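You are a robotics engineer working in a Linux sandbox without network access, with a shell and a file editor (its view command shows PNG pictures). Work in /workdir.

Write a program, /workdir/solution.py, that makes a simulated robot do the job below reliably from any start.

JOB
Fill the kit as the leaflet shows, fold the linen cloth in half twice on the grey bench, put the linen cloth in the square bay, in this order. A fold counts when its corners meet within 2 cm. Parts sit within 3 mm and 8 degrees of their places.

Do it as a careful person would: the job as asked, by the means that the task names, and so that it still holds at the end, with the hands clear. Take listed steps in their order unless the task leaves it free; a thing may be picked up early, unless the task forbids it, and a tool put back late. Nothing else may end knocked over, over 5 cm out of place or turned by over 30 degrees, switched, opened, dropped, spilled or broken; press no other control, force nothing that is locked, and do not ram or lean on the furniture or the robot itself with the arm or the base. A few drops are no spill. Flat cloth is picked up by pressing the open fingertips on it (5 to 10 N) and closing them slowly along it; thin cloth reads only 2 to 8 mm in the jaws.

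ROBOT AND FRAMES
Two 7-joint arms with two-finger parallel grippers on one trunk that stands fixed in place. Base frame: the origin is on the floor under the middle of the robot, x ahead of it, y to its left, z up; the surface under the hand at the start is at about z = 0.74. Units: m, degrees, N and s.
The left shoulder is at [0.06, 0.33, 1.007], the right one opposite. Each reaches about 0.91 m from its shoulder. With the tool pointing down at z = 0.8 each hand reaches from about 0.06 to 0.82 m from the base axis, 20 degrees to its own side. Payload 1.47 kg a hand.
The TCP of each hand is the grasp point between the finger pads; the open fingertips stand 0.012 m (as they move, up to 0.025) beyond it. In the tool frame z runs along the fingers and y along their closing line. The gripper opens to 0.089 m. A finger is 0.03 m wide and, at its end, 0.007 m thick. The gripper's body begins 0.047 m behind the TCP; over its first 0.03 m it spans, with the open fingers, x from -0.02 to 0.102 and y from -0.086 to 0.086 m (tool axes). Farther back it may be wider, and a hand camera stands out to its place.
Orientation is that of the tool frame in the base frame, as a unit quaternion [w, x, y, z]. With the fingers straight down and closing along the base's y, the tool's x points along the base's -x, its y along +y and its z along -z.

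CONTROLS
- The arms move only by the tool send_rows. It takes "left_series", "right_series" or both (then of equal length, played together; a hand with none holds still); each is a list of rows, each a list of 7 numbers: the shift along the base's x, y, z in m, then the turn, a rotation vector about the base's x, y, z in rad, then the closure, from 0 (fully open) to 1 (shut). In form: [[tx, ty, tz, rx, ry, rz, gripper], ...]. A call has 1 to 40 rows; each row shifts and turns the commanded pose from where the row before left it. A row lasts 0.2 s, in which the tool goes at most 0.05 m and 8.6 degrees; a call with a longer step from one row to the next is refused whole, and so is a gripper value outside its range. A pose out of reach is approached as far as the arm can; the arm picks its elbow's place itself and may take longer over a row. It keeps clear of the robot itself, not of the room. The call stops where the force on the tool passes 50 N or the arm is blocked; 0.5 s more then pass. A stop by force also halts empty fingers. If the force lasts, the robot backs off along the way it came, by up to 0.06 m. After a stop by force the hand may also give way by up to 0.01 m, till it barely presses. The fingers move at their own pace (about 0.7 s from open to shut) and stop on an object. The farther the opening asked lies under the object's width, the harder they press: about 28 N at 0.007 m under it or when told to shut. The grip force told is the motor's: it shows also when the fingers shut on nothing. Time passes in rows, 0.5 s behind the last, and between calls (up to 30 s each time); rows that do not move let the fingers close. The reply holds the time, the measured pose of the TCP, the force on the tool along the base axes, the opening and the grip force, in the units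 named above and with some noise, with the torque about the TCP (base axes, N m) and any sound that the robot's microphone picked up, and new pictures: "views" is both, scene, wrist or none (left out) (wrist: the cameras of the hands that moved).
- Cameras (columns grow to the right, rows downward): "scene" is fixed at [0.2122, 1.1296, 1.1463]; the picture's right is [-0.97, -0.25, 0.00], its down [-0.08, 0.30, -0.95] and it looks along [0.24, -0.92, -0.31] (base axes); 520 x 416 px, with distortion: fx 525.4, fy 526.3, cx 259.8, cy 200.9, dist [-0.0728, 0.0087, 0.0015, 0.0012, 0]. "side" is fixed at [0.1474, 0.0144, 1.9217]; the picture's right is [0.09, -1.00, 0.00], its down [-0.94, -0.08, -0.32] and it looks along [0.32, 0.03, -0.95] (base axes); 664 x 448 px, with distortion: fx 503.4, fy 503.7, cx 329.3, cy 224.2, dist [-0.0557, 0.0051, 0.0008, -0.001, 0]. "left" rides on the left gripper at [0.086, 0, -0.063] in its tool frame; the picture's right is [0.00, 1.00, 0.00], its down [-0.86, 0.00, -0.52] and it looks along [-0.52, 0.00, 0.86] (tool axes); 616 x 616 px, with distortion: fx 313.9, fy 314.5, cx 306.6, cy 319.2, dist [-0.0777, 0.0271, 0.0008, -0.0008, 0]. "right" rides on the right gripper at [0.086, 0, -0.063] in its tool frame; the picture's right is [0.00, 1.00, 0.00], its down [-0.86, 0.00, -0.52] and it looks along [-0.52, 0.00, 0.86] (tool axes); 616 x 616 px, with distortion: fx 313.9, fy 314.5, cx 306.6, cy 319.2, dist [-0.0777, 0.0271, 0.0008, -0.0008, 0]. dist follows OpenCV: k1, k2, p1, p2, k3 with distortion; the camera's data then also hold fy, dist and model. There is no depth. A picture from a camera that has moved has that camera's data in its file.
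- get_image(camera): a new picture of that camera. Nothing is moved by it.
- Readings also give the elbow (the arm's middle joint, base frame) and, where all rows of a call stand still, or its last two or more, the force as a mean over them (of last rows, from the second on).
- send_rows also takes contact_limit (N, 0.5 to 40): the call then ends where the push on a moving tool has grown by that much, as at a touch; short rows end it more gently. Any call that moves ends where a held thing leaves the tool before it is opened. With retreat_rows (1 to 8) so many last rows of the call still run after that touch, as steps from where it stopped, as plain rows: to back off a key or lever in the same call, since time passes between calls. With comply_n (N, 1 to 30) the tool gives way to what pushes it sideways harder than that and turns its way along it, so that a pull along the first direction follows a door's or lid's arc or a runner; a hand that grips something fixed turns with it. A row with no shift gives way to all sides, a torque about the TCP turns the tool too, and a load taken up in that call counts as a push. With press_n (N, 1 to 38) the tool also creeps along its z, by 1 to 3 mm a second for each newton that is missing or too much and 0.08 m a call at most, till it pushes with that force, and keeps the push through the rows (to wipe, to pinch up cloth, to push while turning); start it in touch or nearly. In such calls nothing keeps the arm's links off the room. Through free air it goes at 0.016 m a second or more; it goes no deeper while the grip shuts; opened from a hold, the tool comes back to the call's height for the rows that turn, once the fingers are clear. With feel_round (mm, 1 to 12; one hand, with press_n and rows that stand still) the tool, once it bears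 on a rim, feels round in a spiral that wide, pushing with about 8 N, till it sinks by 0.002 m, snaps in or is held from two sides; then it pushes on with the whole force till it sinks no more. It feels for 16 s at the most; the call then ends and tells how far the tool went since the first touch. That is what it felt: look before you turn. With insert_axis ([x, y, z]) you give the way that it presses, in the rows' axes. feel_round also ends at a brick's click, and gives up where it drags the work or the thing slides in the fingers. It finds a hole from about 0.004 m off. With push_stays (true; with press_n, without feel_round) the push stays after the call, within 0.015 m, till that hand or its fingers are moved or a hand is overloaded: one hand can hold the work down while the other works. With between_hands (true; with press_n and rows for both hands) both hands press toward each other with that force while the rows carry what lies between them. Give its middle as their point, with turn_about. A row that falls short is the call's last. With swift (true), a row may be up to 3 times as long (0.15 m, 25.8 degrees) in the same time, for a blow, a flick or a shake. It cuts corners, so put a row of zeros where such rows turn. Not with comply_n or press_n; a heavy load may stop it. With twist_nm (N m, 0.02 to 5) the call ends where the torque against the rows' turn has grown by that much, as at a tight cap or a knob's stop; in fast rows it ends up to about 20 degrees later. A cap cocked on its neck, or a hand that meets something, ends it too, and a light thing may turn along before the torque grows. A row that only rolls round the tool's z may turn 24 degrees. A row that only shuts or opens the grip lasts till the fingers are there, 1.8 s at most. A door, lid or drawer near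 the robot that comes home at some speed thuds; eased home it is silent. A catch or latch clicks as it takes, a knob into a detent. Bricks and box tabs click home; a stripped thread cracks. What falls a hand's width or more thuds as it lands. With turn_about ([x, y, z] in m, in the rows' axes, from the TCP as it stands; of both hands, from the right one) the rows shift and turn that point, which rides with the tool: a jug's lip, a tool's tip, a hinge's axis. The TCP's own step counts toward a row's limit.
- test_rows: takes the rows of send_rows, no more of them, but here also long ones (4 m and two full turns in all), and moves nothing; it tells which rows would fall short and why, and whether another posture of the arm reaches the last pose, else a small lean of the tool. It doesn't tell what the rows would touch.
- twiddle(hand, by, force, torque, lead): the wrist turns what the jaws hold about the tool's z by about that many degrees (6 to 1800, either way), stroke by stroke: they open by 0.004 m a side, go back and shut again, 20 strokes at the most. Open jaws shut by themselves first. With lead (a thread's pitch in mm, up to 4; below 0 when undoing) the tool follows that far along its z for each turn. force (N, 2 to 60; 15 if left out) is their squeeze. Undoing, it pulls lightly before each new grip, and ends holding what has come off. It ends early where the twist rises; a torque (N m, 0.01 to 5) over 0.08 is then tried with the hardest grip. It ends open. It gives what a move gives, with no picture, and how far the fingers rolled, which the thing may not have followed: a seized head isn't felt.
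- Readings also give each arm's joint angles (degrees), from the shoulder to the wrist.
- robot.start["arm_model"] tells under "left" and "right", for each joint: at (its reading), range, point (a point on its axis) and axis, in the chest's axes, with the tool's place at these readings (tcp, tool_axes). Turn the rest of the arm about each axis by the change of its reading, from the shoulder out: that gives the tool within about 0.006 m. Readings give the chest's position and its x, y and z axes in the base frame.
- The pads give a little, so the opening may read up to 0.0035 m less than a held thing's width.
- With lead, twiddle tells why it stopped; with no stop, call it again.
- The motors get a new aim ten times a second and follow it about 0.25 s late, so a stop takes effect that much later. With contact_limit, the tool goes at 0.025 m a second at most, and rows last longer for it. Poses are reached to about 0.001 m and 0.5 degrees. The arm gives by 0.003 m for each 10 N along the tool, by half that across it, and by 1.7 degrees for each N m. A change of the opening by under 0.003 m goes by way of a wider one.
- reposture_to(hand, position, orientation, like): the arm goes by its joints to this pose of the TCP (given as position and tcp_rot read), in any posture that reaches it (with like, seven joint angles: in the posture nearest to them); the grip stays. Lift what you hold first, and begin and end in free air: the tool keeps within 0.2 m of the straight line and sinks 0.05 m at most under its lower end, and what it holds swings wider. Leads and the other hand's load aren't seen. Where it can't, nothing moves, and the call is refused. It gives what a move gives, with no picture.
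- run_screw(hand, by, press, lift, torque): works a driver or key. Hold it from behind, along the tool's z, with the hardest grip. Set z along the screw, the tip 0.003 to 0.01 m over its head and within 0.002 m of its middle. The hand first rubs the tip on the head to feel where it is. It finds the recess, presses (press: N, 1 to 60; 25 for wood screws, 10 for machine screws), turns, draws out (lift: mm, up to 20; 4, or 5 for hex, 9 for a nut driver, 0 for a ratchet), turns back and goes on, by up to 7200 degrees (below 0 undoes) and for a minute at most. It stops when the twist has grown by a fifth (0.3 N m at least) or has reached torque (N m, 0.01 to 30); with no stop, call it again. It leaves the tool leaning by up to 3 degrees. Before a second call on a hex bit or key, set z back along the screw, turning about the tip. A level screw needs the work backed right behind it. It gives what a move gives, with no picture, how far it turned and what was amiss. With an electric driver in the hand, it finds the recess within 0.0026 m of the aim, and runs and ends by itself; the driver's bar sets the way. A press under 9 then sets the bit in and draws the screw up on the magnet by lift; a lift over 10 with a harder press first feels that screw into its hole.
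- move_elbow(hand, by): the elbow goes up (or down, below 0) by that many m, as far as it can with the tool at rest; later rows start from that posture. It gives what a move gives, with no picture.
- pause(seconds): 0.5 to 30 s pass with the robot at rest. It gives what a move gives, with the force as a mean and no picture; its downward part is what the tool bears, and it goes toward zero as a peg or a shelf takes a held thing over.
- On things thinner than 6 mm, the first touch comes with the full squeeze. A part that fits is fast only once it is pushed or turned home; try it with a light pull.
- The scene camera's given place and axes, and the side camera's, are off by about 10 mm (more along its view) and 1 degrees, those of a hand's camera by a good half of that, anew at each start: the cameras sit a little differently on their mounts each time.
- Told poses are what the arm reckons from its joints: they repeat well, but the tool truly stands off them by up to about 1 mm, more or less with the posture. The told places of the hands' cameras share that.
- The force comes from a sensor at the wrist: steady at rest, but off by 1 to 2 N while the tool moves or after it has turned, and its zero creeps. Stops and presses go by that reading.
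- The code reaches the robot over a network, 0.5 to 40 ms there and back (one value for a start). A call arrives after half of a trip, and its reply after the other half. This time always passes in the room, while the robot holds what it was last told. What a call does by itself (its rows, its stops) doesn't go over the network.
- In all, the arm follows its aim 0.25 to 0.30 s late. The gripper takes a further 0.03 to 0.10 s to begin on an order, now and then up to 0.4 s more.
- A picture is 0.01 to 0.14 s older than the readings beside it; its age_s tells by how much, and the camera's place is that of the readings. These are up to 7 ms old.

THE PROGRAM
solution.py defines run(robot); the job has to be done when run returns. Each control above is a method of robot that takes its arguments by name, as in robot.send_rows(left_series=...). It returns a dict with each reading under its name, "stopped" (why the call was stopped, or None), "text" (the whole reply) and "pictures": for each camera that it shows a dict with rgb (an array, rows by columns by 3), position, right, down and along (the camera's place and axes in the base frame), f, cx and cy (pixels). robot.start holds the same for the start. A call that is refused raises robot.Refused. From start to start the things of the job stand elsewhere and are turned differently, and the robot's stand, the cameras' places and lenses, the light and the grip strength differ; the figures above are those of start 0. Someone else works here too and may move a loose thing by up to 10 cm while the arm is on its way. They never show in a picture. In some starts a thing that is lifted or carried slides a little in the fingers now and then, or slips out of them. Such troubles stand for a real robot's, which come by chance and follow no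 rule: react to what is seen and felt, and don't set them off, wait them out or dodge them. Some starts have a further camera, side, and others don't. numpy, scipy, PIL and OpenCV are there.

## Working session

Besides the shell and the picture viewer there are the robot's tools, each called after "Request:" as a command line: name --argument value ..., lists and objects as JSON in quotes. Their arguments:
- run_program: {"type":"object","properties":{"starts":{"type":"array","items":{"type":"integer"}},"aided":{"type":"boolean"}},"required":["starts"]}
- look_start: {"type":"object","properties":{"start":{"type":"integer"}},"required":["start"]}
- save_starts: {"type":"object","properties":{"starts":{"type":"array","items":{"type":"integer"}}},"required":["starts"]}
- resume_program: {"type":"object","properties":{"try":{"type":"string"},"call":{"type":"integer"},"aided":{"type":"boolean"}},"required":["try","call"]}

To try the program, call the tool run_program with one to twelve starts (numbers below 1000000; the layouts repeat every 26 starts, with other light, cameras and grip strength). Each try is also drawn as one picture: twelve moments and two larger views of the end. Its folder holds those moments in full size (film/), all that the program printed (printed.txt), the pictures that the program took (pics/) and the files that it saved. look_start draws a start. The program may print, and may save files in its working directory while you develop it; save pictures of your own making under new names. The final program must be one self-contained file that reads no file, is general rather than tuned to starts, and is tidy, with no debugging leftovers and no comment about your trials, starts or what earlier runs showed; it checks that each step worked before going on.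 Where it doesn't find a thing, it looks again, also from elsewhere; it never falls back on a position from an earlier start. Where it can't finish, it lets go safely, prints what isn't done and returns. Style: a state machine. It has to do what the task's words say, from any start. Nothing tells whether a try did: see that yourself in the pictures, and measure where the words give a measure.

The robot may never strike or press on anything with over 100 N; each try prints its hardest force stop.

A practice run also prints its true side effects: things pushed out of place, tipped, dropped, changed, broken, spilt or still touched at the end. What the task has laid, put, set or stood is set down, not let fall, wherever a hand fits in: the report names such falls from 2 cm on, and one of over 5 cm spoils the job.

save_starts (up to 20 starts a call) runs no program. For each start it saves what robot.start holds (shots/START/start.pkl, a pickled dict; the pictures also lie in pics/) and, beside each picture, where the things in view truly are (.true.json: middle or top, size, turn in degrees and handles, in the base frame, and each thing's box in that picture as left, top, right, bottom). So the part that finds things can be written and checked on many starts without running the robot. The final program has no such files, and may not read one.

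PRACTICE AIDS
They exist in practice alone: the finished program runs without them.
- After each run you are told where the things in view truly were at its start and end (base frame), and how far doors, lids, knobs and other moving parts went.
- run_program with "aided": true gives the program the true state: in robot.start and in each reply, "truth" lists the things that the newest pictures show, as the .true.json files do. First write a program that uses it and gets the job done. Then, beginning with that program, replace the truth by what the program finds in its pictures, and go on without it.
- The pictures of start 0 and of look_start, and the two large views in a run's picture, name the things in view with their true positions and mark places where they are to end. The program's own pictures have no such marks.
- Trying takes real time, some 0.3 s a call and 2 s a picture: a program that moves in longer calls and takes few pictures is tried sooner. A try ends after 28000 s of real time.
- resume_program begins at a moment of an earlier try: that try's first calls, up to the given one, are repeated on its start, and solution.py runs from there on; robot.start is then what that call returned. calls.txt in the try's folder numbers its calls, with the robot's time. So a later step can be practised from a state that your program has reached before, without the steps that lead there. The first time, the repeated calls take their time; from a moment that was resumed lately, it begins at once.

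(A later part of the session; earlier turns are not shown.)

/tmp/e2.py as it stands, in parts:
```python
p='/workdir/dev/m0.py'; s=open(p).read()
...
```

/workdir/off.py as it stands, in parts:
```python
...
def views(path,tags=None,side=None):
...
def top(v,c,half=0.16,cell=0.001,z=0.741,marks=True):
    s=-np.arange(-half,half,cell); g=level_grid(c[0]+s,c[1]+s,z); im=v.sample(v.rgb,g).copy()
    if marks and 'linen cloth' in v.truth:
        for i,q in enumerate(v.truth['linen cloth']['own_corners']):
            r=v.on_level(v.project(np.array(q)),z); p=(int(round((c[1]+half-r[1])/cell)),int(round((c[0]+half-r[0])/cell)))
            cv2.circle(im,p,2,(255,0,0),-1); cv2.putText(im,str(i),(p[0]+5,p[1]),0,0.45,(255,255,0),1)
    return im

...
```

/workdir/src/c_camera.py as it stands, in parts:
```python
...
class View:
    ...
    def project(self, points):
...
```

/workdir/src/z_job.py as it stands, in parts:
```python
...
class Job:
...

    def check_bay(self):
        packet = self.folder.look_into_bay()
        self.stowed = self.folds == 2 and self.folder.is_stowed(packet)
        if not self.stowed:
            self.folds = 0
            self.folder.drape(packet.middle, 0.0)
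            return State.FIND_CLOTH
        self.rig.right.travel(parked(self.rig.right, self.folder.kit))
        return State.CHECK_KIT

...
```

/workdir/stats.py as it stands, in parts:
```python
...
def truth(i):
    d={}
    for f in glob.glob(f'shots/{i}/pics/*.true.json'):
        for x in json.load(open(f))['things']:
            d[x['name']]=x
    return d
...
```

Request:
run_program --starts '[27,28,30,31,32,35,37,38,42,48,49,50]' --aided true

```text
start 27: the program ran to its end; ended at 986 s after 403 calls; force stops 0; side effects: none; picture: runs/111_start27/film.png
truly, at the start (base frame, m): green gel jar middle [0.372, 0.578, 0.754], turned -56.0 degrees; blue gel jar middle [0.473, 0.486, 0.766], turned 29.0 degrees; pink gel jar middle [0.558, 0.46, 0.766], turned 113.0 degrees; purple gel jar middle [0.487, 0.593, 0.754], turned -105.0 degrees; beige gel jar middle [0.428, 0.582, 0.754], turned 170.0 degrees; ring mould middle [0.603, 0.355, 0.763], turned -153.0 degrees; mixing beaker middle [0.516, 0.394, 0.772], turned -8.0 degrees; gloss bottle middle [0.424, 0.376, 0.791], turned 116.0 degrees; yellow tint bottle middle [0.297, 0.356, 0.775], turned 19.0 degrees; red tint bottle middle [0.612, 0.558, 0.751], turned -180.0 degrees; small resin bottle middle [0.668, 0.463, 0.799], turned 97.0 degrees; linen cloth middle [0.47, -0.246, 0.757], its own corners [[0.534, -0.334, 0.741], [0.493, -0.249, 0.741], [0.43, -0.173, 0.741], [0.359, -0.285, 0.741]], 26% lying open; grey bench top [0.685, 0.255, 0.74], turned -90.0 degrees; square bay top [0.462, 0.044, 0.757], turned -90.0 degrees; class kit middle [0.462, 0.127, 0.762], turned -90.0 degrees; kit board middle [0.58, 0.225, 0.75], turned -90.0 degrees
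truly, at the end (base frame, m): green gel jar middle [0.372, 0.578, 0.754], turned -56.0 degrees; blue gel jar middle [0.473, 0.486, 0.766], turned 29.0 degrees; pink gel jar middle [0.558, 0.46, 0.766], turned 113.0 degrees; purple gel jar middle [0.487, 0.593, 0.754], turned -105.0 degrees; beige gel jar middle [0.428, 0.582, 0.754], turned 170.0 degrees; ring mould middle [0.603, 0.355, 0.763], turned -152.0 degrees; mixing beaker middle [0.516, 0.394, 0.772], turned -8.0 degrees; gloss bottle middle [0.424, 0.376, 0.791], turned 116.0 degrees; yellow tint bottle middle [0.297, 0.356, 0.775], turned 19.0 degrees; red tint bottle middle [0.612, 0.558, 0.751], turned -180.0 degrees; small resin bottle middle [0.668, 0.463, 0.799], turned 97.0 degrees; linen cloth middle [0.471, -0.205, 0.745], its own corners [[0.35, -0.081, 0.741], [0.593, -0.118, 0.745], [0.6, -0.329, 0.754], [0.371, -0.328, 0.741]], 71% lying open; grey bench top [0.685, 0.255, 0.74], turned -90.0 degrees; square bay top [0.462, 0.045, 0.757], turned -90.0 degrees

start 28: the program ran to its end; ended at 915 s after 374 calls; force stops 0; side effects: none; picture: runs/111_start28/film.png
truly, at the start (base frame, m): green gel jar middle [0.2, 0.454, 0.76], turned 131.0 degrees; blue gel jar middle [0.199, 0.259, 0.76], turned 169.0 degrees; pink gel jar middle [0.48, 0.487, 0.76], turned -24.0 degrees; purple gel jar middle [0.326, 0.443, 0.766], turned -90.0 degrees; beige gel jar middle [0.392, 0.505, 0.754], turned -85.0 degrees; ring mould middle [0.366, 0.33, 0.763], turned -70.0 degrees; mixing beaker middle [0.383, 0.424, 0.772], turned 169.0 degrees; gloss bottle middle [0.295, 0.376, 0.791], turned 142.0 degrees; yellow tint bottle middle [0.297, 0.496, 0.775], turned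 105.0 degrees; red tint bottle middle [0.521, 0.418, 0.787], turned 25.0 degrees; small resin bottle middle [0.468, 0.34, 0.799], turned 2.0 degrees; linen cloth middle [0.431, -0.292, 0.754], its own corners [[0.472, -0.403, 0.741], [0.442, -0.321, 0.741], [0.407, -0.197, 0.741], [0.318, -0.243, 0.741]], 27% lying open; grey bench top [0.585, 0.205, 0.74], turned -90.0 degrees; square bay top [0.362, -0.006, 0.757], turned -90.0 degrees; class kit leaflet middle [0.644, 0.175, 0.885], turned -90.0 degrees; class kit middle [0.362, 0.077, 0.762], turned -90.0 degrees
truly, at the end (base frame, m): green gel jar middle [0.2, 0.454, 0.76], turned 131.0 degrees; blue gel jar middle [0.199, 0.259, 0.76], turned 169.0 degrees; pink gel jar middle [0.48, 0.487, 0.76], turned -24.0 degrees; purple gel jar middle [0.326, 0.443, 0.766], turned -90.0 degrees; beige gel jar middle [0.392, 0.505, 0.754], turned -85.0 degrees; ring mould middle [0.366, 0.33, 0.763], turned -70.0 degrees; mixing beaker middle [0.383, 0.424, 0.772], turned 170.0 degrees; gloss bottle middle [0.295, 0.376, 0.791], turned 142.0 degrees; yellow tint bottle middle [0.297, 0.496, 0.775], turned 105.0 degrees; red tint bottle middle [0.521, 0.418, 0.787], turned 25.0 degrees; small resin bottle middle [0.468, 0.34, 0.799], turned 2.0 degrees; linen cloth middle [0.362, -0.205, 0.75], its own corners [[0.29, -0.102, 0.794], [0.308, -0.095, 0.791], [0.313, -0.34, 0.756], [0.314, -0.347, 0.75]], 47% lying open; grey bench top [0.585, 0.205, 0.74], turned -90.0 degrees; square bay top [0.362, -0.005, 0.757], turned -90.0 degrees; class kit middle [0.362, 0.078, 0.762], turned -90.0 degrees; green t-shirt middle [0.609, 0.641, 0.775], its own corners (two of the hem, then the upper outer ends) [[0.529, 0.646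, 0.742], [0.606, 0.664, 0.742], [0.627, 0.541, 0.741], [0.549, 0.713, 0.743]], the middle of its top edge [0.702, 0.588, 0.742], 18% lying open

start 30: the program ran to its end; ended at 887 s after 373 calls; force stops 0; side effects: none; picture: runs/111_start30/film.png
truly, at the start (base frame, m): green gel jar middle [0.488, 0.495, 0.754], turned 161.0 degrees; blue gel jar middle [0.367, 0.322, 0.766], turned -136.0 degrees; pink gel jar middle [0.597, 0.496, 0.754], turned -155.0 degrees; purple gel jar middle [0.435, 0.438, 0.766], turned 123.0 degrees; beige gel jar middle [0.462, 0.369, 0.766], turned 162.0 degrees; ring mould middle [0.627, 0.311, 0.763], turned -138.0 degrees; mixing beaker middle [0.666, 0.437, 0.772], turned 3.0 degrees; gloss bottle middle [0.54, 0.433, 0.791], turned 71.0 degrees; yellow tint bottle middle [0.346, 0.399, 0.775], turned 170.0 degrees; red tint bottle middle [0.529, 0.314, 0.787], turned -19.0 degrees; small resin bottle middle [0.418, 0.503, 0.787], turned 74.0 degrees; linen cloth middle [0.631, -0.282, 0.755], its own corners [[0.645, -0.398, 0.741], [0.637, -0.297, 0.741], [0.605, -0.2, 0.741], [0.535, -0.225, 0.741]], 25% lying open; grey bench top [0.735, 0.205, 0.74], turned -90.0 degrees; square bay top [0.512, -0.006, 0.757], turned -90.0 degrees; class kit middle [0.512, 0.077, 0.762], turned -90.0 degrees; kit board middle [0.63, 0.175, 0.75], turned -90.0 degrees
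truly, at the end (base frame, m): green gel jar middle [0.488, 0.495, 0.754], turned 161.0 degrees; blue gel jar middle [0.367, 0.322, 0.766], turned -136.0 degrees; pink gel jar middle [0.597, 0.496, 0.754], turned -155.0 degrees; purple gel jar middle [0.435, 0.438, 0.766], turned 123.0 degrees; beige gel jar middle [0.462, 0.369, 0.766], turned 162.0 degrees; ring mould middle [0.627, 0.311, 0.763], turned -138.0 degrees; mixing beaker middle [0.666, 0.437, 0.772], turned 3.0 degrees; gloss bottle middle [0.54, 0.433, 0.791], turned 71.0 degrees; yellow tint bottle middle [0.346, 0.399, 0.775], turned 170.0 degrees; red tint bottle middle [0.529, 0.314, 0.787], turned -19.0 degrees; small resin bottle middle [0.418, 0.503, 0.787], turned 74.0 degrees; linen cloth middle [0.488, -0.208, 0.748], its own corners [[0.432, -0.344, 0.741], [0.43, -0.343, 0.741], [0.42, -0.083, 0.78], [0.421, -0.093, 0.776]], 48% lying open; grey bench top [0.735, 0.205, 0.74], turned -90.0 degrees; square bay top [0.512, -0.005, 0.757], turned -90.0 degrees

start 31: the program ran to its end; ended at 942 s after 403 calls; force stops 0; side effects: none; picture: runs/111_start31/film.png
truly, at the start (base frame, m): green gel jar middle [0.34, 0.569, 0.766], turned -100.0 degrees; blue gel jar middle [0.301, 0.469, 0.761], turned -118.0 degrees; pink gel jar middle [0.331, 0.402, 0.766], turned 57.0 degrees; purple gel jar middle [0.556, 0.465, 0.766], turned -104.0 degrees; beige gel jar middle [0.448, 0.637, 0.754], turned 119.0 degrees; ring mould middle [0.378, 0.632, 0.751], turned -176.0 degrees; mixing beaker middle [0.408, 0.515, 0.772], turned 124.0 degrees; gloss bottle middle [0.415, 0.438, 0.791], turned 23.0 degrees; yellow tint bottle middle [0.629, 0.548, 0.787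], turned 125.0 degrees; red tint bottle middle [0.5, 0.454, 0.787], turned 28.0 degrees; small resin bottle middle [0.587, 0.398, 0.799], turned 164.0 degrees; linen cloth middle [0.475, -0.222, 0.756], its own corners [[0.547, -0.303, 0.741], [0.5, -0.211, 0.74], [0.399, -0.146, 0.741], [0.361, -0.242, 0.741]], 27% lying open; grey bench top [0.685, 0.305, 0.74], turned -90.0 degrees; square bay top [0.462, 0.094, 0.757], turned -90.0 degrees; class kit middle [0.462, 0.177, 0.762], turned -90.0 degrees; kit board middle [0.58, 0.275, 0.75], turned -90.0 degrees
truly, at the end (base frame, m): green gel jar middle [0.34, 0.569, 0.766], turned -100.0 degrees; blue gel jar middle [0.301, 0.469, 0.76], turned -118.0 degrees; pink gel jar middle [0.331, 0.402, 0.766], turned 57.0 degrees; purple gel jar middle [0.556, 0.465, 0.766], turned -104.0 degrees; beige gel jar middle [0.448, 0.637, 0.754], turned 119.0 degrees; ring mould middle [0.378, 0.632, 0.751], turned -176.0 degrees; mixing beaker middle [0.408, 0.515, 0.772], turned 124.0 degrees; gloss bottle middle [0.415, 0.438, 0.791], turned 23.0 degrees; yellow tint bottle middle [0.629, 0.548, 0.787], turned 126.0 degrees; red tint bottle middle [0.5, 0.454, 0.787], turned 28.0 degrees; small resin bottle middle [0.587, 0.398, 0.799], turned 164.0 degrees; linen cloth middle [0.497, -0.153, 0.745], its own corners [[0.572, -0.316, 0.754], [0.335, -0.218, 0.741], [0.461, -0.001, 0.784], [0.531, -0.056, 0.741]], 70% lying open; grey bench top [0.685, 0.305, 0.74], turned -90.0 degrees; square bay top [0.462, 0.095, 0.757], turned -90.0 degrees; class kit middle [0.462, 0.178, 0.762], turned -90.0 degrees; kit board middle [0.58, 0.275, 0.75], turned -90.0 degrees

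start 32: the program ran to its end; ended at 730 s after 345 calls; force stops 0; side effects: none; picture: runs/111_start32/film.png
truly, at the start (base frame, m): green gel jar middle [0.402, 0.393, 0.766], turned -90.0 degrees; blue gel jar middle [0.441, 0.328, 0.766], turned -176.0 degrees; pink gel jar middle [0.576, 0.469, 0.754], turned 124.0 degrees; purple gel jar middle [0.703, 0.443, 0.754], turned -73.0 degrees; beige gel jar middle [0.501, 0.324, 0.766], turned -94.0 degrees; ring mould middle [0.547, 0.387, 0.763], turned -61.0 degrees; mixing beaker middle [0.648, 0.242, 0.772], turned 137.0 degrees; gloss bottle middle [0.396, 0.453, 0.779], turned 31.0 degrees; yellow tint bottle middle [0.351, 0.261, 0.775], turned 113.0 degrees; red tint bottle middle [0.504, 0.48, 0.775], turned -149.0 degrees; small resin bottle middle [0.456, 0.435, 0.787], turned -88.0 degrees; linen cloth middle [0.558, -0.254, 0.759], its own corners [[0.579, -0.368, 0.741], [0.579, -0.268, 0.741], [0.556, -0.18, 0.741], [0.468, -0.3, 0.741]], 30% lying open; grey bench top [0.735, 0.155, 0.74], turned -90.0 degrees; square bay top [0.512, -0.056, 0.757], turned -90.0 degrees; class kit middle [0.512, 0.027, 0.762], turned -90.0 degrees; kit board middle [0.63, 0.125, 0.75], turned -90.0 degrees
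truly, at the end (base frame, m): green gel jar middle [0.402, 0.393, 0.766], turned -90.0 degrees; blue gel jar middle [0.441, 0.328, 0.766], turned -176.0 degrees; pink gel jar middle [0.576, 0.469, 0.754], turned 124.0 degrees; purple gel jar middle [0.703, 0.443, 0.754], turned -73.0 degrees; beige gel jar middle [0.501, 0.324, 0.766], turned -94.0 degrees; ring mould middle [0.547, 0.387, 0.763], turned -61.0 degrees; mixing beaker middle [0.648, 0.242, 0.772], turned 137.0 degrees; gloss bottle middle [0.396, 0.453, 0.779], turned 31.0 degrees; yellow tint bottle middle [0.351, 0.261, 0.775], turned 113.0 degrees; red tint bottle middle [0.504, 0.48, 0.775], turned -149.0 degrees; small resin bottle middle [0.456, 0.435, 0.787], turned -88.0 degrees; linen cloth middle [0.557, -0.336, 0.743], its own corners [[0.381, -0.417, 0.741], [0.517, -0.276, 0.741], [0.743, -0.325, 0.741], [0.52, -0.186, 0.741]], 66% lying open; grey bench top [0.735, 0.155, 0.74], turned -90.0 degrees; square bay top [0.512, -0.056, 0.757], turned -90.0 degrees; folded green t-shirt middle [0.499, 0.807, 0.771], turned -89.0 degrees

start 35: the program ran to its end; ended at 995 s after 398 calls; force stops 0; side effects: none; picture: runs/111_start35/film.png
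truly, at the start (base frame, m): green gel jar middle [0.651, 0.492, 0.754], turned 44.0 degrees; blue gel jar middle [0.413, 0.466, 0.754], turned -13.0 degrees; pink gel jar middle [0.481, 0.483, 0.754], turned -7.0 degrees; purple gel jar middle [0.57, 0.443, 0.754], turned -101.0 degrees; beige gel jar middle [0.49, 0.396, 0.766], turned 14.0 degrees; ring mould middle [0.457, 0.261, 0.763], turned -83.0 degrees; mixing beaker middle [0.661, 0.248, 0.772], turned 88.0 degrees; gloss bottle middle [0.402, 0.246, 0.779], turned 158.0 degrees; yellow tint bottle middle [0.717, 0.451, 0.775], turned 44.0 degrees; red tint bottle middle [0.743, 0.387, 0.787], turned -98.0 degrees; small resin bottle middle [0.529, 0.298, 0.799], turned -138.0 degrees; linen cloth middle [0.578, -0.391, 0.759], its own corners [[0.606, -0.506, 0.741], [0.591, -0.412, 0.741], [0.562, -0.293, 0.741], [0.475, -0.424, 0.741]], 26% lying open; grey bench top [0.785, 0.155, 0.74], turned -90.0 degrees; square bay top [0.562, -0.056, 0.757], turned -90.0 degrees; kit board middle [0.68, 0.125, 0.75], turned -90.0 degrees; class kit middle [0.562, 0.027, 0.762], turned -90.0 degrees
truly, at the end (base frame, m): green gel jar middle [0.651, 0.492, 0.754], turned 44.0 degrees; blue gel jar middle [0.413, 0.466, 0.754], turned -13.0 degrees; pink gel jar middle [0.481, 0.483, 0.754], turned -7.0 degrees; purple gel jar middle [0.57, 0.443, 0.754], turned -101.0 degrees; beige gel jar middle [0.49, 0.396, 0.766], turned 14.0 degrees; ring mould middle [0.457, 0.261, 0.763], turned -83.0 degrees; mixing beaker middle [0.661, 0.248, 0.772], turned 88.0 degrees; gloss bottle middle [0.402, 0.246, 0.779], turned 158.0 degrees; yellow tint bottle middle [0.717, 0.451, 0.775], turned 44.0 degrees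; red tint bottle middle [0.743, 0.387, 0.787], turned -98.0 degrees; small resin bottle middle [0.529, 0.298, 0.799], turned -138.0 degrees; linen cloth middle [0.702, -0.325, 0.75], its own corners [[0.587, -0.392, 0.741], [0.611, -0.309, 0.742], [0.656, -0.256, 0.741], [0.661, -0.298, 0.749]], 30% lying open; grey bench top [0.785, 0.155, 0.74], turned -90.0 degrees; square bay top [0.562, -0.055, 0.757], turned -90.0 degrees

start 37: the program ran to its end; ended at 957 s after 404 calls; force stops 0; side effects: none; picture: runs/111_start37/film.png
truly, at the start (base frame, m): green gel jar middle [0.58, 0.537, 0.754], turned 94.0 degrees; blue gel jar middle [0.595, 0.446, 0.766], turned 179.0 degrees; pink gel jar middle [0.39, 0.429, 0.766], turned -44.0 degrees; purple gel jar middle [0.479, 0.292, 0.766], turned -175.0 degrees; beige gel jar middle [0.349, 0.235, 0.76], turned 9.0 degrees; ring mould middle [0.412, 0.515, 0.751], turned 104.0 degrees; mixing beaker middle [0.72, 0.426, 0.772], turned -88.0 degrees; gloss bottle middle [0.558, 0.289, 0.791], turned -106.0 degrees; yellow tint bottle middle [0.591, 0.363, 0.787], turned 20.0 degrees; red tint bottle middle [0.472, 0.343, 0.787], turned 118.0 degrees; small resin bottle middle [0.527, 0.454, 0.799], turned 102.0 degrees; linen cloth middle [0.525, -0.306, 0.76], its own corners [[0.609, -0.394, 0.741], [0.548, -0.317, 0.741], [0.476, -0.241, 0.741], [0.417, -0.346, 0.741]], 24% lying open; grey bench top [0.735, 0.205, 0.74], turned -90.0 degrees; square bay top [0.512, -0.006, 0.757], turned -90.0 degrees; class kit middle [0.512, 0.077, 0.762], turned -90.0 degrees; kit board middle [0.63, 0.175, 0.75], turned -90.0 degrees
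truly, at the end (base frame, m): green gel jar middle [0.58, 0.537, 0.754], turned 94.0 degrees; blue gel jar middle [0.595, 0.446, 0.766], turned 179.0 degrees; pink gel jar middle [0.39, 0.429, 0.766], turned -44.0 degrees; purple gel jar middle [0.479, 0.292, 0.766], turned -175.0 degrees; beige gel jar middle [0.349, 0.235, 0.76], turned 9.0 degrees; ring mould middle [0.412, 0.515, 0.751], turned 104.0 degrees; mixing beaker middle [0.72, 0.426, 0.772], turned -88.0 degrees; gloss bottle middle [0.558, 0.289, 0.791], turned -106.0 degrees; yellow tint bottle middle [0.591, 0.363, 0.787], turned 20.0 degrees; red tint bottle middle [0.472, 0.343, 0.787], turned 118.0 degrees; small resin bottle middle [0.527, 0.454, 0.799], turned 102.0 degrees; linen cloth middle [0.608, -0.254, 0.745], its own corners [[0.603, -0.232, 0.754], [0.746, -0.277, 0.741], [0.494, -0.276, 0.752], [0.46, -0.169, 0.743]], 54% lying open; grey bench top [0.735, 0.205, 0.74], turned -90.0 degrees; square bay top [0.512, -0.005, 0.757], turned -90.0 degrees

start 38: the program ran to its end; ended at 909 s after 375 calls; force stops 0; side effects: none; picture: runs/111_start38/film.png
truly, at the start (base frame, m): green gel jar middle [0.352, 0.586, 0.754], turned -76.0 degrees; blue gel jar middle [0.418, 0.545, 0.754], turned -21.0 degrees; pink gel jar middle [0.565, 0.361, 0.766], turned -106.0 degrees; purple gel jar middle [0.513, 0.475, 0.766], turned -46.0 degrees; beige gel jar middle [0.3, 0.512, 0.76], turned 10.0 degrees; ring mould middle [0.469, 0.345, 0.763], turned -86.0 degrees; mixing beaker middle [0.421, 0.436, 0.772], turned 59.0 degrees; gloss bottle middle [0.35, 0.359, 0.791], turned 64.0 degrees; yellow tint bottle middle [0.612, 0.478, 0.787], turned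 55.0 degrees; red tint bottle middle [0.639, 0.57, 0.751], turned 175.0 degrees; small resin bottle middle [0.537, 0.574, 0.787], turned 170.0 degrees; linen cloth middle [0.513, -0.274, 0.754], its own corners [[0.564, -0.354, 0.741], [0.525, -0.271, 0.74], [0.44, -0.201, 0.743], [0.397, -0.287, 0.741]], 27% lying open; grey bench top [0.685, 0.255, 0.74], turned -90.0 degrees; square bay top [0.462, 0.044, 0.757], turned -90.0 degrees; class kit middle [0.462, 0.127, 0.762], turned -90.0 degrees; folded green t-shirt middle [0.449, 0.907, 0.771], turned -89.0 degrees
truly, at the end (base frame, m): green gel jar middle [0.352, 0.586, 0.754], turned -76.0 degrees; blue gel jar middle [0.418, 0.545, 0.754], turned -21.0 degrees; pink gel jar middle [0.565, 0.361, 0.766], turned -106.0 degrees; purple gel jar middle [0.513, 0.475, 0.766], turned -46.0 degrees; beige gel jar middle [0.3, 0.512, 0.76], turned 10.0 degrees; ring mould middle [0.469, 0.345, 0.763], turned -86.0 degrees; mixing beaker middle [0.421, 0.436, 0.772], turned 59.0 degrees; gloss bottle middle [0.35, 0.359, 0.791], turned 64.0 degrees; yellow tint bottle middle [0.612, 0.478, 0.787], turned 55.0 degrees; red tint bottle middle [0.639, 0.57, 0.751], turned 175.0 degrees; small resin bottle middle [0.537, 0.574, 0.787], turned 170.0 degrees; linen cloth middle [0.463, -0.226, 0.742], its own corners [[0.332, -0.086, 0.741], [0.589, -0.111, 0.765], [0.589, -0.365, 0.742], [0.327, -0.357, 0.755]], 96% lying open; grey bench top [0.685, 0.255, 0.74], turned -90.0 degrees; square bay top [0.462, 0.044, 0.757], turned -90.0 degrees

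start 42: the program ran to its end; ended at 819 s after 364 calls; force stops 0; side effects: none; picture: runs/111_start42/film.png
truly, at the start (base frame, m): green gel jar middle [0.469, 0.197, 0.766], turned 109.0 degrees; blue gel jar middle [0.383, 0.194, 0.766], turned 14.0 degrees; pink gel jar middle [0.558, 0.346, 0.766], turned -44.0 degrees; purple gel jar middle [0.569, 0.44, 0.754], turned 25.0 degrees; beige gel jar middle [0.504, 0.41, 0.754], turned -114.0 degrees; ring mould middle [0.494, 0.332, 0.763], turned -169.0 degrees; mixing beaker middle [0.643, 0.242, 0.772], turned 82.0 degrees; gloss bottle middle [0.392, 0.272, 0.791], turned -9.0 degrees; yellow tint bottle middle [0.623, 0.289, 0.787], turned -13.0 degrees; red tint bottle middle [0.573, 0.269, 0.787], turned -105.0 degrees; small resin bottle middle [0.714, 0.332, 0.799], turned -164.0 degrees; linen cloth middle [0.582, -0.378, 0.753], its own corners [[0.59, -0.484, 0.741], [0.589, -0.393, 0.74], [0.534, -0.285, 0.741], [0.501, -0.31, 0.741]], 24% lying open; grey bench top [0.735, 0.105, 0.74], turned -90.0 degrees; square bay top [0.512, -0.106, 0.757], turned -90.0 degrees; class kit middle [0.512, -0.023, 0.762], turned -90.0 degrees; kit board middle [0.63, 0.075, 0.75], turned -90.0 degrees
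truly, at the end (base frame, m): green gel jar middle [0.469, 0.197, 0.766], turned 109.0 degrees; blue gel jar middle [0.383, 0.194, 0.766], turned 14.0 degrees; pink gel jar middle [0.558, 0.346, 0.766], turned -43.0 degrees; purple gel jar middle [0.569, 0.44, 0.754], turned 25.0 degrees; beige gel jar middle [0.504, 0.41, 0.754], turned -114.0 degrees; ring mould middle [0.494, 0.332, 0.763], turned -169.0 degrees; mixing beaker middle [0.643, 0.242, 0.772], turned 82.0 degrees; gloss bottle middle [0.392, 0.272, 0.791], turned -9.0 degrees; yellow tint bottle middle [0.623, 0.289, 0.787], turned -13.0 degrees; red tint bottle middle [0.573, 0.269, 0.787], turned -104.0 degrees; small resin bottle middle [0.714, 0.332, 0.799], turned -164.0 degrees; linen cloth middle [0.473, -0.354, 0.749], its own corners [[0.4, -0.434, 0.745], [0.525, -0.396, 0.741], [0.498, -0.395, 0.742], [0.403, -0.401, 0.747]], 26% lying open; grey bench top [0.735, 0.105, 0.74], turned -90.0 degrees; square bay top [0.512, -0.105, 0.757], turned -90.0 degrees; folded green t-shirt middle [0.5, 0.757, 0.771], turned -89.0 degrees; folded green t-shirt middle [0.508, 0.762, 0.75], turned -91.0 degrees

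start 48: the program ran to its end; ended at 884 s after 358 calls; force stops 0; side effects: none; picture: runs/111_start48/film.png
truly, at the start (base frame, m): green gel jar middle [0.453, 0.238, 0.766], turned -126.0 degrees; blue gel jar middle [0.39, 0.237, 0.766], turned -49.0 degrees; pink gel jar middle [0.541, 0.388, 0.754], turned -39.0 degrees; purple gel jar middle [0.476, 0.293, 0.766], turned -90.0 degrees; beige gel jar middle [0.464, 0.349, 0.754], turned -52.0 degrees; ring mould middle [0.596, 0.295, 0.763], turned 129.0 degrees; mixing beaker middle [0.396, 0.378, 0.76], turned 101.0 degrees; gloss bottle middle [0.715, 0.283, 0.791], turned -176.0 degrees; yellow tint bottle middle [0.417, 0.153, 0.787], turned -138.0 degrees; red tint bottle middle [0.66, 0.291, 0.787], turned -157.0 degrees; small resin bottle middle [0.352, 0.327, 0.787], turned -110.0 degrees; linen cloth middle [0.533, -0.406, 0.756], its own corners [[0.617, -0.468, 0.741], [0.558, -0.398, 0.741], [0.45, -0.349, 0.741], [0.418, -0.462, 0.741]], 30% lying open; grey bench top [0.735, 0.055, 0.74], turned -90.0 degrees; square bay top [0.512, -0.156, 0.757], turned -90.0 degrees; class kit middle [0.512, -0.073, 0.762], turned -90.0 degrees; kit board middle [0.63, 0.025, 0.75], turned -90.0 degrees
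truly, at the end (base frame, m): green gel jar middle [0.453, 0.238, 0.766], turned -126.0 degrees; blue gel jar middle [0.39, 0.237, 0.766], turned -49.0 degrees; pink gel jar middle [0.541, 0.388, 0.754], turned -39.0 degrees; purple gel jar middle [0.476, 0.293, 0.766], turned -90.0 degrees; beige gel jar middle [0.464, 0.349, 0.754], turned -52.0 degrees; ring mould middle [0.596, 0.295, 0.763], turned 129.0 degrees; mixing beaker middle [0.396, 0.378, 0.76], turned 101.0 degrees; gloss bottle middle [0.715, 0.283, 0.791], turned -176.0 degrees; yellow tint bottle middle [0.417, 0.153, 0.787], turned -138.0 degrees; red tint bottle middle [0.66, 0.291, 0.787], turned -157.0 degrees; small resin bottle middle [0.352, 0.327, 0.787], turned -110.0 degrees; linen cloth middle [0.463, -0.422, 0.743], its own corners [[0.399, -0.479, 0.759], [0.394, -0.482, 0.753], [0.399, -0.48, 0.746], [0.398, -0.481, 0.741]], 26% lying open; grey bench top [0.735, 0.055, 0.74], turned -90.0 degrees; square bay top [0.512, -0.155, 0.757], turned -90.0 degrees; folded green t-shirt middle [0.499, 0.707, 0.771], turned -89.0 degrees; folded green t-shirt middle [0.508, 0.712, 0.75], turned -91.0 degrees

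start 49: the program ran to its end; ended at 920 s after 383 calls; force stops 0; side effects: none; picture: runs/111_start49/film.png
truly, at the start (base frame, m): green gel jar middle [0.278, 0.51, 0.754], turned -160.0 degrees; blue gel jar middle [0.218, 0.509, 0.754], turned -81.0 degrees; pink gel jar middle [0.35, 0.517, 0.754], turned 175.0 degrees; purple gel jar middle [0.481, 0.406, 0.766], turned 143.0 degrees; beige gel jar middle [0.415, 0.363, 0.766], turned -2.0 degrees; ring mould middle [0.228, 0.325, 0.763], turned 42.0 degrees; mixing beaker middle [0.37, 0.456, 0.772], turned -16.0 degrees; gloss bottle middle [0.255, 0.403, 0.791], turned -8.0 degrees; yellow tint bottle middle [0.531, 0.486, 0.775], turned 155.0 degrees; red tint bottle middle [0.518, 0.291, 0.787], turned 85.0 degrees; small resin bottle middle [0.447, 0.3, 0.799], turned 0.0 degrees; linen cloth middle [0.395, -0.286, 0.755], its own corners [[0.428, -0.405, 0.741], [0.408, -0.312, 0.74], [0.375, -0.195, 0.741], [0.277, -0.253, 0.741]], 27% lying open; grey bench top [0.585, 0.205, 0.74], turned -90.0 degrees; square bay top [0.362, -0.006, 0.757], turned -90.0 degrees; class kit middle [0.362, 0.077, 0.762], turned -90.0 degrees; folded green t-shirt middle [0.35, 0.857, 0.771], turned -89.0 degrees
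truly, at the end (base frame, m): green gel jar middle [0.278, 0.51, 0.754], turned -160.0 degrees; blue gel jar middle [0.218, 0.509, 0.754], turned -81.0 degrees; pink gel jar middle [0.35, 0.517, 0.754], turned 175.0 degrees; purple gel jar middle [0.481, 0.406, 0.766], turned 143.0 degrees; beige gel jar middle [0.415, 0.363, 0.766], turned -2.0 degrees; ring mould middle [0.228, 0.325, 0.763], turned 42.0 degrees; mixing beaker middle [0.37, 0.456, 0.772], turned -16.0 degrees; gloss bottle middle [0.255, 0.403, 0.791], turned -8.0 degrees; yellow tint bottle middle [0.531, 0.486, 0.775], turned 155.0 degrees; red tint bottle middle [0.518, 0.291, 0.787], turned 85.0 degrees; small resin bottle middle [0.447, 0.3, 0.799], turned 0.0 degrees; linen cloth middle [0.364, -0.205, 0.749], its own corners [[0.313, -0.341, 0.741], [0.294, -0.083, 0.768], [0.303, -0.093, 0.795], [0.316, -0.33, 0.751]], 47% lying open; grey bench top [0.585, 0.205, 0.74], turned -90.0 degrees; square bay top [0.362, -0.005, 0.757], turned -90.0 degrees; green t-shirt middle [0.609, 0.641, 0.775], its own corners (two of the hem, then the upper outer ends) [[0.529, 0.646, 0.742], [0.606, 0.664, 0.742], [0.627, 0.541, 0.741], [0.549, 0.713, 0.743]], the middle of its top edge [0.702, 0.588, 0.742], 18% lying open

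start 50: the program ran to its end; ended at 922 s after 395 calls; force stops 0; side effects: none; picture: runs/111_start50/film.png
truly, at the start (base frame, m): green gel jar middle [0.374, 0.458, 0.754], turned -81.0 degrees; blue gel jar middle [0.437, 0.47, 0.754], turned -135.0 degrees; pink gel jar middle [0.652, 0.25, 0.766], turned -22.0 degrees; purple gel jar middle [0.684, 0.372, 0.766], turned -4.0 degrees; beige gel jar middle [0.35, 0.2, 0.76], turned 80.0 degrees; ring mould middle [0.527, 0.267, 0.763], turned 109.0 degrees; mixing beaker middle [0.61, 0.467, 0.757], turned -7.0 degrees; gloss bottle middle [0.629, 0.379, 0.791], turned 171.0 degrees; yellow tint bottle middle [0.353, 0.363, 0.775], turned -29.0 degrees; red tint bottle middle [0.408, 0.28, 0.787], turned 52.0 degrees; small resin bottle middle [0.697, 0.451, 0.787], turned -162.0 degrees; linen cloth middle [0.574, -0.331, 0.76], its own corners [[0.648, -0.403, 0.741], [0.593, -0.336, 0.741], [0.523, -0.261, 0.741], [0.467, -0.365, 0.741]], 25% lying open; grey bench top [0.735, 0.155, 0.74], turned -90.0 degrees; square bay top [0.512, -0.056, 0.757], turned -90.0 degrees; class kit middle [0.512, 0.027, 0.762], turned -90.0 degrees; kit board middle [0.63, 0.125, 0.75], turned -90.0 degrees
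truly, at the end (base frame, m): green gel jar middle [0.374, 0.458, 0.754], turned -81.0 degrees; blue gel jar middle [0.437, 0.47, 0.754], turned -135.0 degrees; pink gel jar middle [0.652, 0.25, 0.766], turned -22.0 degrees; purple gel jar middle [0.684, 0.372, 0.766], turned -4.0 degrees; beige gel jar middle [0.35, 0.2, 0.76], turned 80.0 degrees; ring mould middle [0.527, 0.267, 0.763], turned 109.0 degrees; mixing beaker middle [0.61, 0.467, 0.757], turned -7.0 degrees; gloss bottle middle [0.629, 0.379, 0.791], turned 171.0 degrees; yellow tint bottle middle [0.353, 0.363, 0.775], turned -29.0 degrees; red tint bottle middle [0.408, 0.28, 0.787], turned 52.0 degrees; small resin bottle middle [0.697, 0.451, 0.787], turned -162.0 degrees; linen cloth middle [0.509, -0.317, 0.742], its own corners [[0.656, -0.203, 0.754], [0.393, -0.17, 0.744], [0.359, -0.436, 0.75], [0.63, -0.469, 0.741]], 98% lying open; grey bench top [0.735, 0.155, 0.74], turned -90.0 degrees; square bay top [0.512, -0.055, 0.757], turned -90.0 degrees; folded green t-shirt middle [0.499, 0.807, 0.771], turned -89.0 degrees
```

```bash
cd /workdir && W=130 ./st 111 | grep -v -e "^   c" -e "^   span" -e "try" | awk '/^==/{n=0} n++<24'
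```

```text
== 111_start27
  a0.24 214x137 f0.60
39 open_cloth
  a0.99 274x274 f0.96 1230 skew -10 true -6 z 4,0,26,27
127 square_cloth
  a1.01 274x276 f0.97 1230 skew -0 true 5 z 4,0,23,10
166 fold_once
  a0.44 144x248 f0.91 STRIP 01 al -2 bk 5 23 al -1 bk 1 z 2,3,40,37
239 fold_twice
   bite 2.0 at -35,-170 dir -87 len 253
  a0.26 140x144 f0.96 PACKET S16 b 1,0,2,-4 s 0,-4,2,2 z 0,2,3,15
278 stow_cloth
311 even_cloth
   laid S20 b 5,2,4,-12 s 2,-4,2,0 z 2,2,3,12 -59
  bay False 168,138 -95,-95 73,43 FINAL S17 b 3,2,3,-7 s 1,-4,1,1 z 1,3,3,15 at -67,-85
  a0.48 257x211 f0.64
380 open_cloth
  a0.87 270x276 f0.85
474 open_cloth
  a1.02 276x275 f0.98 3012 skew -4 true -9 z 0,8,13,2
555 square_cloth
  a1.03 279x276 f0.97 3012 skew 2 true -5 z 0,9,13,2
591 fold_once
  a0.44 142x240 f0.94 STRIP 23 al -2 bk 0 01 al 2 bk 2 z 39,29,0,7
== 111_start28
  a0.26 124x228 f0.68
40 open_cloth
  a0.98 288x273 f0.91 2103 skew 23 true 22 z 8,0,2,3
128 square_cloth
  a0.98 272x274 f0.96 2103 skew -0 true -0 z 3,0,3,3
168 fold_once
  a0.43 140x232 f0.96 STRIP 01 al -3 bk 5 23 al 8 bk 2 z 3,0,35,47
241 fold_twice
   bite 2.0 at -1,-170 dir -87 len 248
  a0.26 141x140 f0.97 PACKET S12 b 0,-3,1,2 s 3,-2,-1,-1 z 1,0,11,4
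280 stow_cloth
314 even_cloth
   laid S24 b 5,5,-14,5 s 1,-3,6,-3 z 3,1,13,7 -64
  bay False 159,135 -82,-98 77,37 FINAL S25 b 2,2,-7,2 s 2,-4,6,-4 z 2,1,23,5 at -64,-86
  a0.41 234x140 f0.92
397 open_cloth
  ! 449.8 ['stopped in row 7 (right hand): the held thing left the tool; the commanded pose is now the measured one']
OPEN_CLOTH: stopped in row 7 (right hand): the held thing left the tool; the commanded pose is now the measured one
450 recover_cloth
  a0.16 130x126 f0.69
487 open_cloth
487 drape_cloth
  a0.28 213x150 f0.63
== 111_start30
  a0.24 118x204 f0.73
37 open_cloth
  a0.97 270x278 f0.94 1230 skew -15 true -17 z 8,0,0,13
118 square_cloth
  a0.96 267x274 f0.96 1230 skew 4 true 2 z 8,0,0,13
157 fold_once
  a0.43 143x241 f0.92 STRIP 01 al 0 bk 2 23 al 0 bk 1 z 4,4,39,36
233 fold_twice
   bite 2.0 at -24,-170 dir -89 len 250
  a0.26 143x139 f0.97 PACKET S11 b 0,0,1,0 s 0,-2,3,0 z 2,2,3,13
272 stow_cloth
304 even_cloth
   laid S19 b 4,2,5,-11 s 0,-2,2,1 z 2,3,4,13 -60
  bay False 172,129 -95,-95 77,34 FINAL S22 b 3,2,3,-7 s 1,-2,2,0 z 1,2,3,21 at -61,-85
  a0.36 229x156 f0.73
374 open_cloth
  a0.67 265x232 f0.79
459 open_cloth
459 drape_cloth
  a0.57 276x232 f0.65
516 open_cloth
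  a0.52 248x247 f0.61
542 open_cloth
== 111_start31
  a0.26 206x152 f0.61
38 open_cloth
  a0.94 265x273 f0.94 1230 skew -17 true -20 z 0,0,0,14
115 square_cloth
  a0.98 270x276 f0.96 1230 skew 3 true 1 z 3,0,0,14
154 fold_once
  a0.43 143x237 f0.93 STRIP 01 al 1 bk 2 23 al 0 bk 1 z 0,2,34,30
226 fold_twice
   bite 2.0 at -19,-170 dir -90 len 249
  a0.26 140x140 f0.97 PACKET S15 b 0,2,1,-2 s 0,-1,2,0 z 0,0,1,14
265 stow_cloth
298 even_cloth
   laid S21 b 4,2,4,-11 s 0,-1,1,0 z 1,2,3,15 -61
  bay False 169,136 -95,-96 74,40 FINAL S24 b 2,2,2,-6 s 1,-1,2,-1 z 1,2,3,24 at -64,-86
  a0.55 223x267 f0.68
366 open_cloth
  a0.80 276x221 f0.95
451 open_cloth
  a0.96 273x278 f0.92 0123 skew 5 true 2 z 6,0,0,3
538 square_cloth
  a0.98 279x276 f0.93 0123 skew 2 true -1 z 8,0,0,4
575 fold_once
  a0.44 144x240 f0.94 STRIP 03 al 0 bk -1 12 al -4 bk 0 z 11,35,32,4
== 111_start32
  a0.28 188x152 f0.71
48 open_cloth
  a0.33 133x267 f0.67
133 open_cloth
  a0.72 253x256 f0.81
210 open_cloth
  a0.99 278x275 f0.95 0321 skew 13 true 5 z 0,12,14,0
290 square_cloth
  a0.97 272x276 f0.95 0321 skew -5 true -10 z 0,12,14,0
328 fold_once
  a0.45 151x252 f0.86 STRIP 01 al -12 bk -1 23 al 8 bk -31 z 0,0,46,32
399 fold_twice
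FOLD_TWICE: the hand cannot get at the cloth's end
399 recover_cloth
  a0.45 151x252 f0.86 STRIP 01 al -12 bk -1 23 al 8 bk -31 z 0,0,46,32
411 fold_twice
FOLD_TWICE: the hand cannot get at the cloth's end
411 recover_cloth
  a0.45 152x252 f0.86 STRIP 01 al -12 bk -1 23 al 8 bk -31 z 0,0,46,32
423 open_cloth
OPEN_CLOTH: the cloth is taut between the hands
  a0.31 187x174 f0.69
488 open_cloth
== 111_start35
  a0.21 208x138 f0.54
39 open_cloth
  a0.37 208x228 f0.57
125 open_cloth
  a0.43 169x351 f0.53 STRIP 03 al -178 bk 154 12 al -163 bk -120 z 0,28,2,13
227 open_cloth
227 drape_cloth
  a0.34 368x130 f0.52
286 open_cloth
286 drape_cloth
  a0.48 378x174 f0.53
346 open_cloth
  a0.86 271x269 f0.87
452 open_cloth
  a0.92 265x273 f0.93 2103 skew 14 true 10 z 17,11,8,7
546 square_cloth
  a0.98 272x275 f0.96 2103 skew -1 true 3 z 8,11,9,6
583 fold_once
  a0.43 141x245 f0.92 STRIP 23 al -6 bk -6 01 al 10 bk 3 z 39,44,16,9
659 fold_twice
   bite 2.0 at -31,-170 dir -85 len 251
  a0.26 139x141 f0.97 PACKET S23 b -3,-1,4,-1 s 0,-3,1,1 z 31,13,9,8
701 stow_cloth
== 111_start37
  a0.20 232x123 f0.51
39 open_cloth
  a1.01 279x276 f0.96 1230 skew -11 true -14 z 4,0,0,14
124 square_cloth
  a0.98 271x274 f0.96 1230 skew 2 true -2 z 5,0,0,14
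164 fold_once
  a0.43 142x239 f0.93 STRIP 01 al -2 bk 4 23 al 2 bk -1 z 4,4,36,34
241 fold_twice
   bite 2.0 at -26,-170 dir -88 len 248
  a0.26 140x139 f0.97 PACKET S17 b 1,0,3,-4 s 3,-1,1,-2 z 3,3,8,18
279 stow_cloth
311 even_cloth
   laid S21 b 5,2,5,-12 s 3,-1,1,-3 z 4,4,7,16 -60
  bay False 165,133 -94,-95 71,38 FINAL S25 b 3,3,3,-8 s 3,-2,2,-3 z 2,3,5,24 at -65,-86
  a0.34 215x137 f0.84
381 open_cloth
  a0.78 275x219 f0.95
462 open_cloth
  a0.84 235x280 f0.93
550 open_cloth
  a1.01 277x275 f0.96 3210 skew 1 true 1 z 11,5,6,6
627 fold_once
  a0.44 143x239 f0.94 STRIP 03 al -3 bk 0 12 al 1 bk 2 z 0,37,46,9
== 111_start38
  a0.26 181x150 f0.69
37 open_cloth
  a0.51 242x225 f0.69
115 open_cloth
  a0.87 275x246 f0.93
192 open_cloth
  a0.87 262x269 f0.90 2103 skew 1 true -8 z 14,0,13,0
272 fold_once
  a0.42 142x234 f0.91 STRIP 23 al 16 bk 19 01 al 4 bk 5 z 34,38,23,15
344 fold_twice
   bite 2.0 at -39,-170 dir -90 len 236
  a0.24 136x144 f0.89 PACKET S29 b -5,-5,-4,13 s 8,4,4,-15 z 21,18,18,15
387 open_cloth
OPEN_CLOTH: the cloth is taut between the hands
417 recover_cloth
  a0.15 153x88 f0.83 PACKET S74 b -14,-4,-4,21 s 39,-10,-3,-26 z 0,1,0,0
447 open_cloth
OPEN_CLOTH: the cloth is taut between the hands
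475 recover_cloth
  a0.20 137x145 f0.73
510 open_cloth
510 drape_cloth
  a0.51 293x149 f0.85
== 111_start42
  a0.22 121x203 f0.67
38 open_cloth
  a0.98 275x273 f0.95 1230 skew -14 true -18 z 0,0,0,12
119 square_cloth
  a1.01 272x276 f0.98 1230 skew -3 true -6 z 0,0,0,12
155 fold_once
  a0.45 145x250 f0.90 STRIP 01 al -5 bk 2 23 al -4 bk 1 z 0,1,45,38
226 fold_twice
   bite 2.0 at -35,-170 dir -87 len 255
  a0.26 138x140 f0.98 PACKET S12 b 3,-1,1,-4 s 1,-2,1,1 z 0,1,1,10
265 stow_cloth
299 even_cloth
   laid S18 b 9,2,-6,-6 s 1,-4,4,0 z 1,2,3,11 -61
  bay False 143,122 -94,-96 49,26 FINAL S17 b 0,0,0,0 s 1,-4,4,0 z 0,2,6,17 at -54,-89
  a0.29 212x133 f0.75
369 open_cloth
  a0.89 276x271 f0.87 0123 skew -4 true -2 z 10,0,5,0
469 square_cloth
  a0.90 277x270 f0.88 0123 skew 2 true 4 z 10,0,6,0
505 fold_once
  a0.40 144x238 f0.86 STRIP 03 al 98 bk -26 12 al -6 bk 0 z 2,35,36,5
583 fold_twice
   bite 2.0 at -14,-170 dir -94 len 246
== 111_start48
  a0.28 203x152 f0.66
38 open_cloth
  a0.45 211x251 f0.62
136 open_cloth
  a0.44 203x255 f0.63
161 open_cloth
161 drape_cloth
  a0.87 281x273 f0.82
216 open_cloth
  a1.01 277x276 f0.96 1032 skew 3 true 4 z 11,0,7,13
318 fold_once
  a0.44 141x243 f0.94 STRIP 12 al 4 bk 0 03 al -13 bk -6 z 54,4,0,42
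408 fold_twice
   bite 2.0 at -33,-170 dir -88 len 251
  a0.26 135x144 f0.97 PACKET S23 b 0,0,3,-3 s 2,1,1,-3 z 3,3,0,22
446 stow_cloth
481 even_cloth
   laid S24 b 3,3,5,-13 s 1,-2,-1,1 z 2,2,1,16 -59
  bay False 167,133 -93,-95 74,38 FINAL S22 b 3,3,3,-8 s 2,-1,0,0 z 4,3,1,20 at -64,-86
  a0.29 199x150 f0.72
545 open_cloth
  a0.29 205x151 f0.69
570 open_cloth
== 111_start49
  a0.25 123x219 f0.68
38 open_cloth
  a0.96 268x277 f0.94 2103 skew 12 true 17 z 9,1,0,2
129 square_cloth
  a1.00 272x277 f0.97 2103 skew 1 true 4 z 12,1,0,2
169 fold_once
  a0.43 141x240 f0.93 STRIP 01 al -2 bk -4 23 al 4 bk 3 z 15,0,39,39
236 fold_twice
   bite 2.0 at -6,-170 dir -85 len 253
  a0.27 139x142 f0.98 PACKET S13 b 0,-1,1,0 s 0,-1,2,-1 z 8,0,12,10
275 stow_cloth
308 even_cloth
   laid S16 b 4,3,-9,3 s 0,-2,3,-1 z 6,1,11,8 -60
  bay False 165,137 -93,-95 72,42 FINAL S13 b 2,2,-5,2 s 1,-2,2,-1 z 4,1,12,5 at -66,-88
  a0.39 301x147 f0.65
379 open_cloth
  ! 425.8 ['stopped in row 17 (right hand): the held thing left the tool; the commanded pose is now the measured one']
OPEN_CLOTH: stopped in row 17 (right hand): the held thing left the tool; the commanded pose is now the measured one
426 recover_cloth
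  a0.35 143x259 f0.70
466 open_cloth
466 drape_cloth
  ! 490.2 ['stopped in row 16 (right hand): the held thing left the tool; the commanded pose is now the measured one']
== 111_start50
  a0.21 203x128 f0.60
38 open_cloth
  a0.98 268x280 f0.95 1230 skew -8 true -9 z 5,0,0,13
123 square_cloth
  a0.99 270x278 f0.97 1230 skew 2 true -0 z 5,0,0,13
161 fold_once
  a0.45 143x250 f0.91 STRIP 01 al -3 bk 3 23 al 0 bk 1 z 0,3,39,38
238 fold_twice
   bite 1.9 at -37,-170 dir -85 len 255
  a0.26 140x140 f0.96 PACKET S15 b 2,0,1,-2 s 3,0,-1,-1 z 0,3,13,14
277 stow_cloth
310 even_cloth
   laid S22 b 6,2,4,-12 s 2,-1,-1,-1 z 1,3,13,14 -62
  bay False 123,114 -74,-93 49,21 FINAL S16 b 2,2,2,-5 s 3,-1,-1,0 z 1,4,14,15 at -62,-87
  a0.37 233x153 f0.76
380 open_cloth
  a0.85 278x234 f0.95
473 open_cloth
  a1.01 275x279 f0.96 3210 skew -10 true -4 z 8,1,6,0
563 square_cloth
  a0.98 271x280 f0.94 3210 skew 2 true 6 z 8,2,6,0
598 fold_once
  a0.43 142x237 f0.94 STRIP 03 al 2 bk -1 12 al 2 bk 0 z 2,31,45,2
```

```bash
cd /workdir && cat > /tmp/v.py <<'E'
from off import *
tiles=[]
for r in ('111_start31','111_start37','111_start28'):
    V=views(r); tags=[v.tag for v in V]
    i=tags.index('stow_cloth'); j=tags.index('check_bay')
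    row=[]
    for v in V[i-3:i+1]+[V[j]]:
        C=np.array(v.truth['linen cloth']['own_corners']); p=v.pixels(C.mean(0)[None])[0] if hasattr(v,'pixels') else v.project(C.mean(0)[None])[0]
        t=cv2.getRectSubPix(v.rgb,(110,110),(float(p[0]),float(p[1]))); row.append(cv2.resize(t,(330,330),interpolation=cv2.INTER_CUBIC))
    tiles.append(np.hstack(row))
cv2.imwrite('v/a.png',np.vstack(tiles)[...,::-1])
E
grep -n "    def " src/c_camera.py; ./py /tmp/v.py; grep -n -e "^.*t=2[5-9][0-9]" runs/111_start31/calls.txt | head -3; sed -n '100,150p' runs/111_start31/calls.txt | cut -c1-90
```

```text
19:    def __init__(self, picture, hand):
32:    def calibrate(self, error):
36:    def project(self, points):
47:    def rays(self, pixels):
54:    def on_level(self, pixels, z):
59:    def clear(self):
71:    def smooth(self):
75:    def tones(self):
81:    def sample(self, image, points):
100 213.4 s reposture_to
101 215.6 s send_rows
102 216.3 s send_rows
103 217.9 s reposture_to
104 219.0 s pause
105 219.0 s get_image
106 221.2 s reposture_to
107 222.3 s pause
108 222.3 s get_image
109 224.6 s reposture_to
110 225.6 s pause
111 225.6 s get_image
112 227.4 s send_rows
113 229.4 s reposture_to
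114 230.4 s pause
115 230.5 s get_image
116 232.4 s send_rows
117 241.1 s send_rows
118 249.5 s send_rows
119 253.8 s send_rows
120 254.8 s send_rows
121 257.5 s reposture_to
122 258.5 s pause
123 258.5 s get_image
124 260.8 s reposture_to
125 261.8 s pause
126 261.8 s get_image
127 264.1 s reposture_to
128 265.1 s pause
129 265.1 s get_image
130 266.8 s send_rows
131 269.2 s reposture_to
132 270.2 s pause
133 270.2 s get_image
134 272.0 s send_rows
135 273.3 s send_rows
136 275.5 s send_rows
137 276.6 s send_rows
138 277.8 s send_rows
139 278.9 s send_rows
140 280.1 s send_rows
141 281.8 s send_rows
142 282.9 s send_rows
143 291.5 s send_rows
144 293.8 s send_rows
145 298.2 s send_rows
146 298.2 s get_image
147 301.0 s send_rows
148 306.8 s send_rows
149 308.9 s send_rows
150 310.4 s send_rows
```

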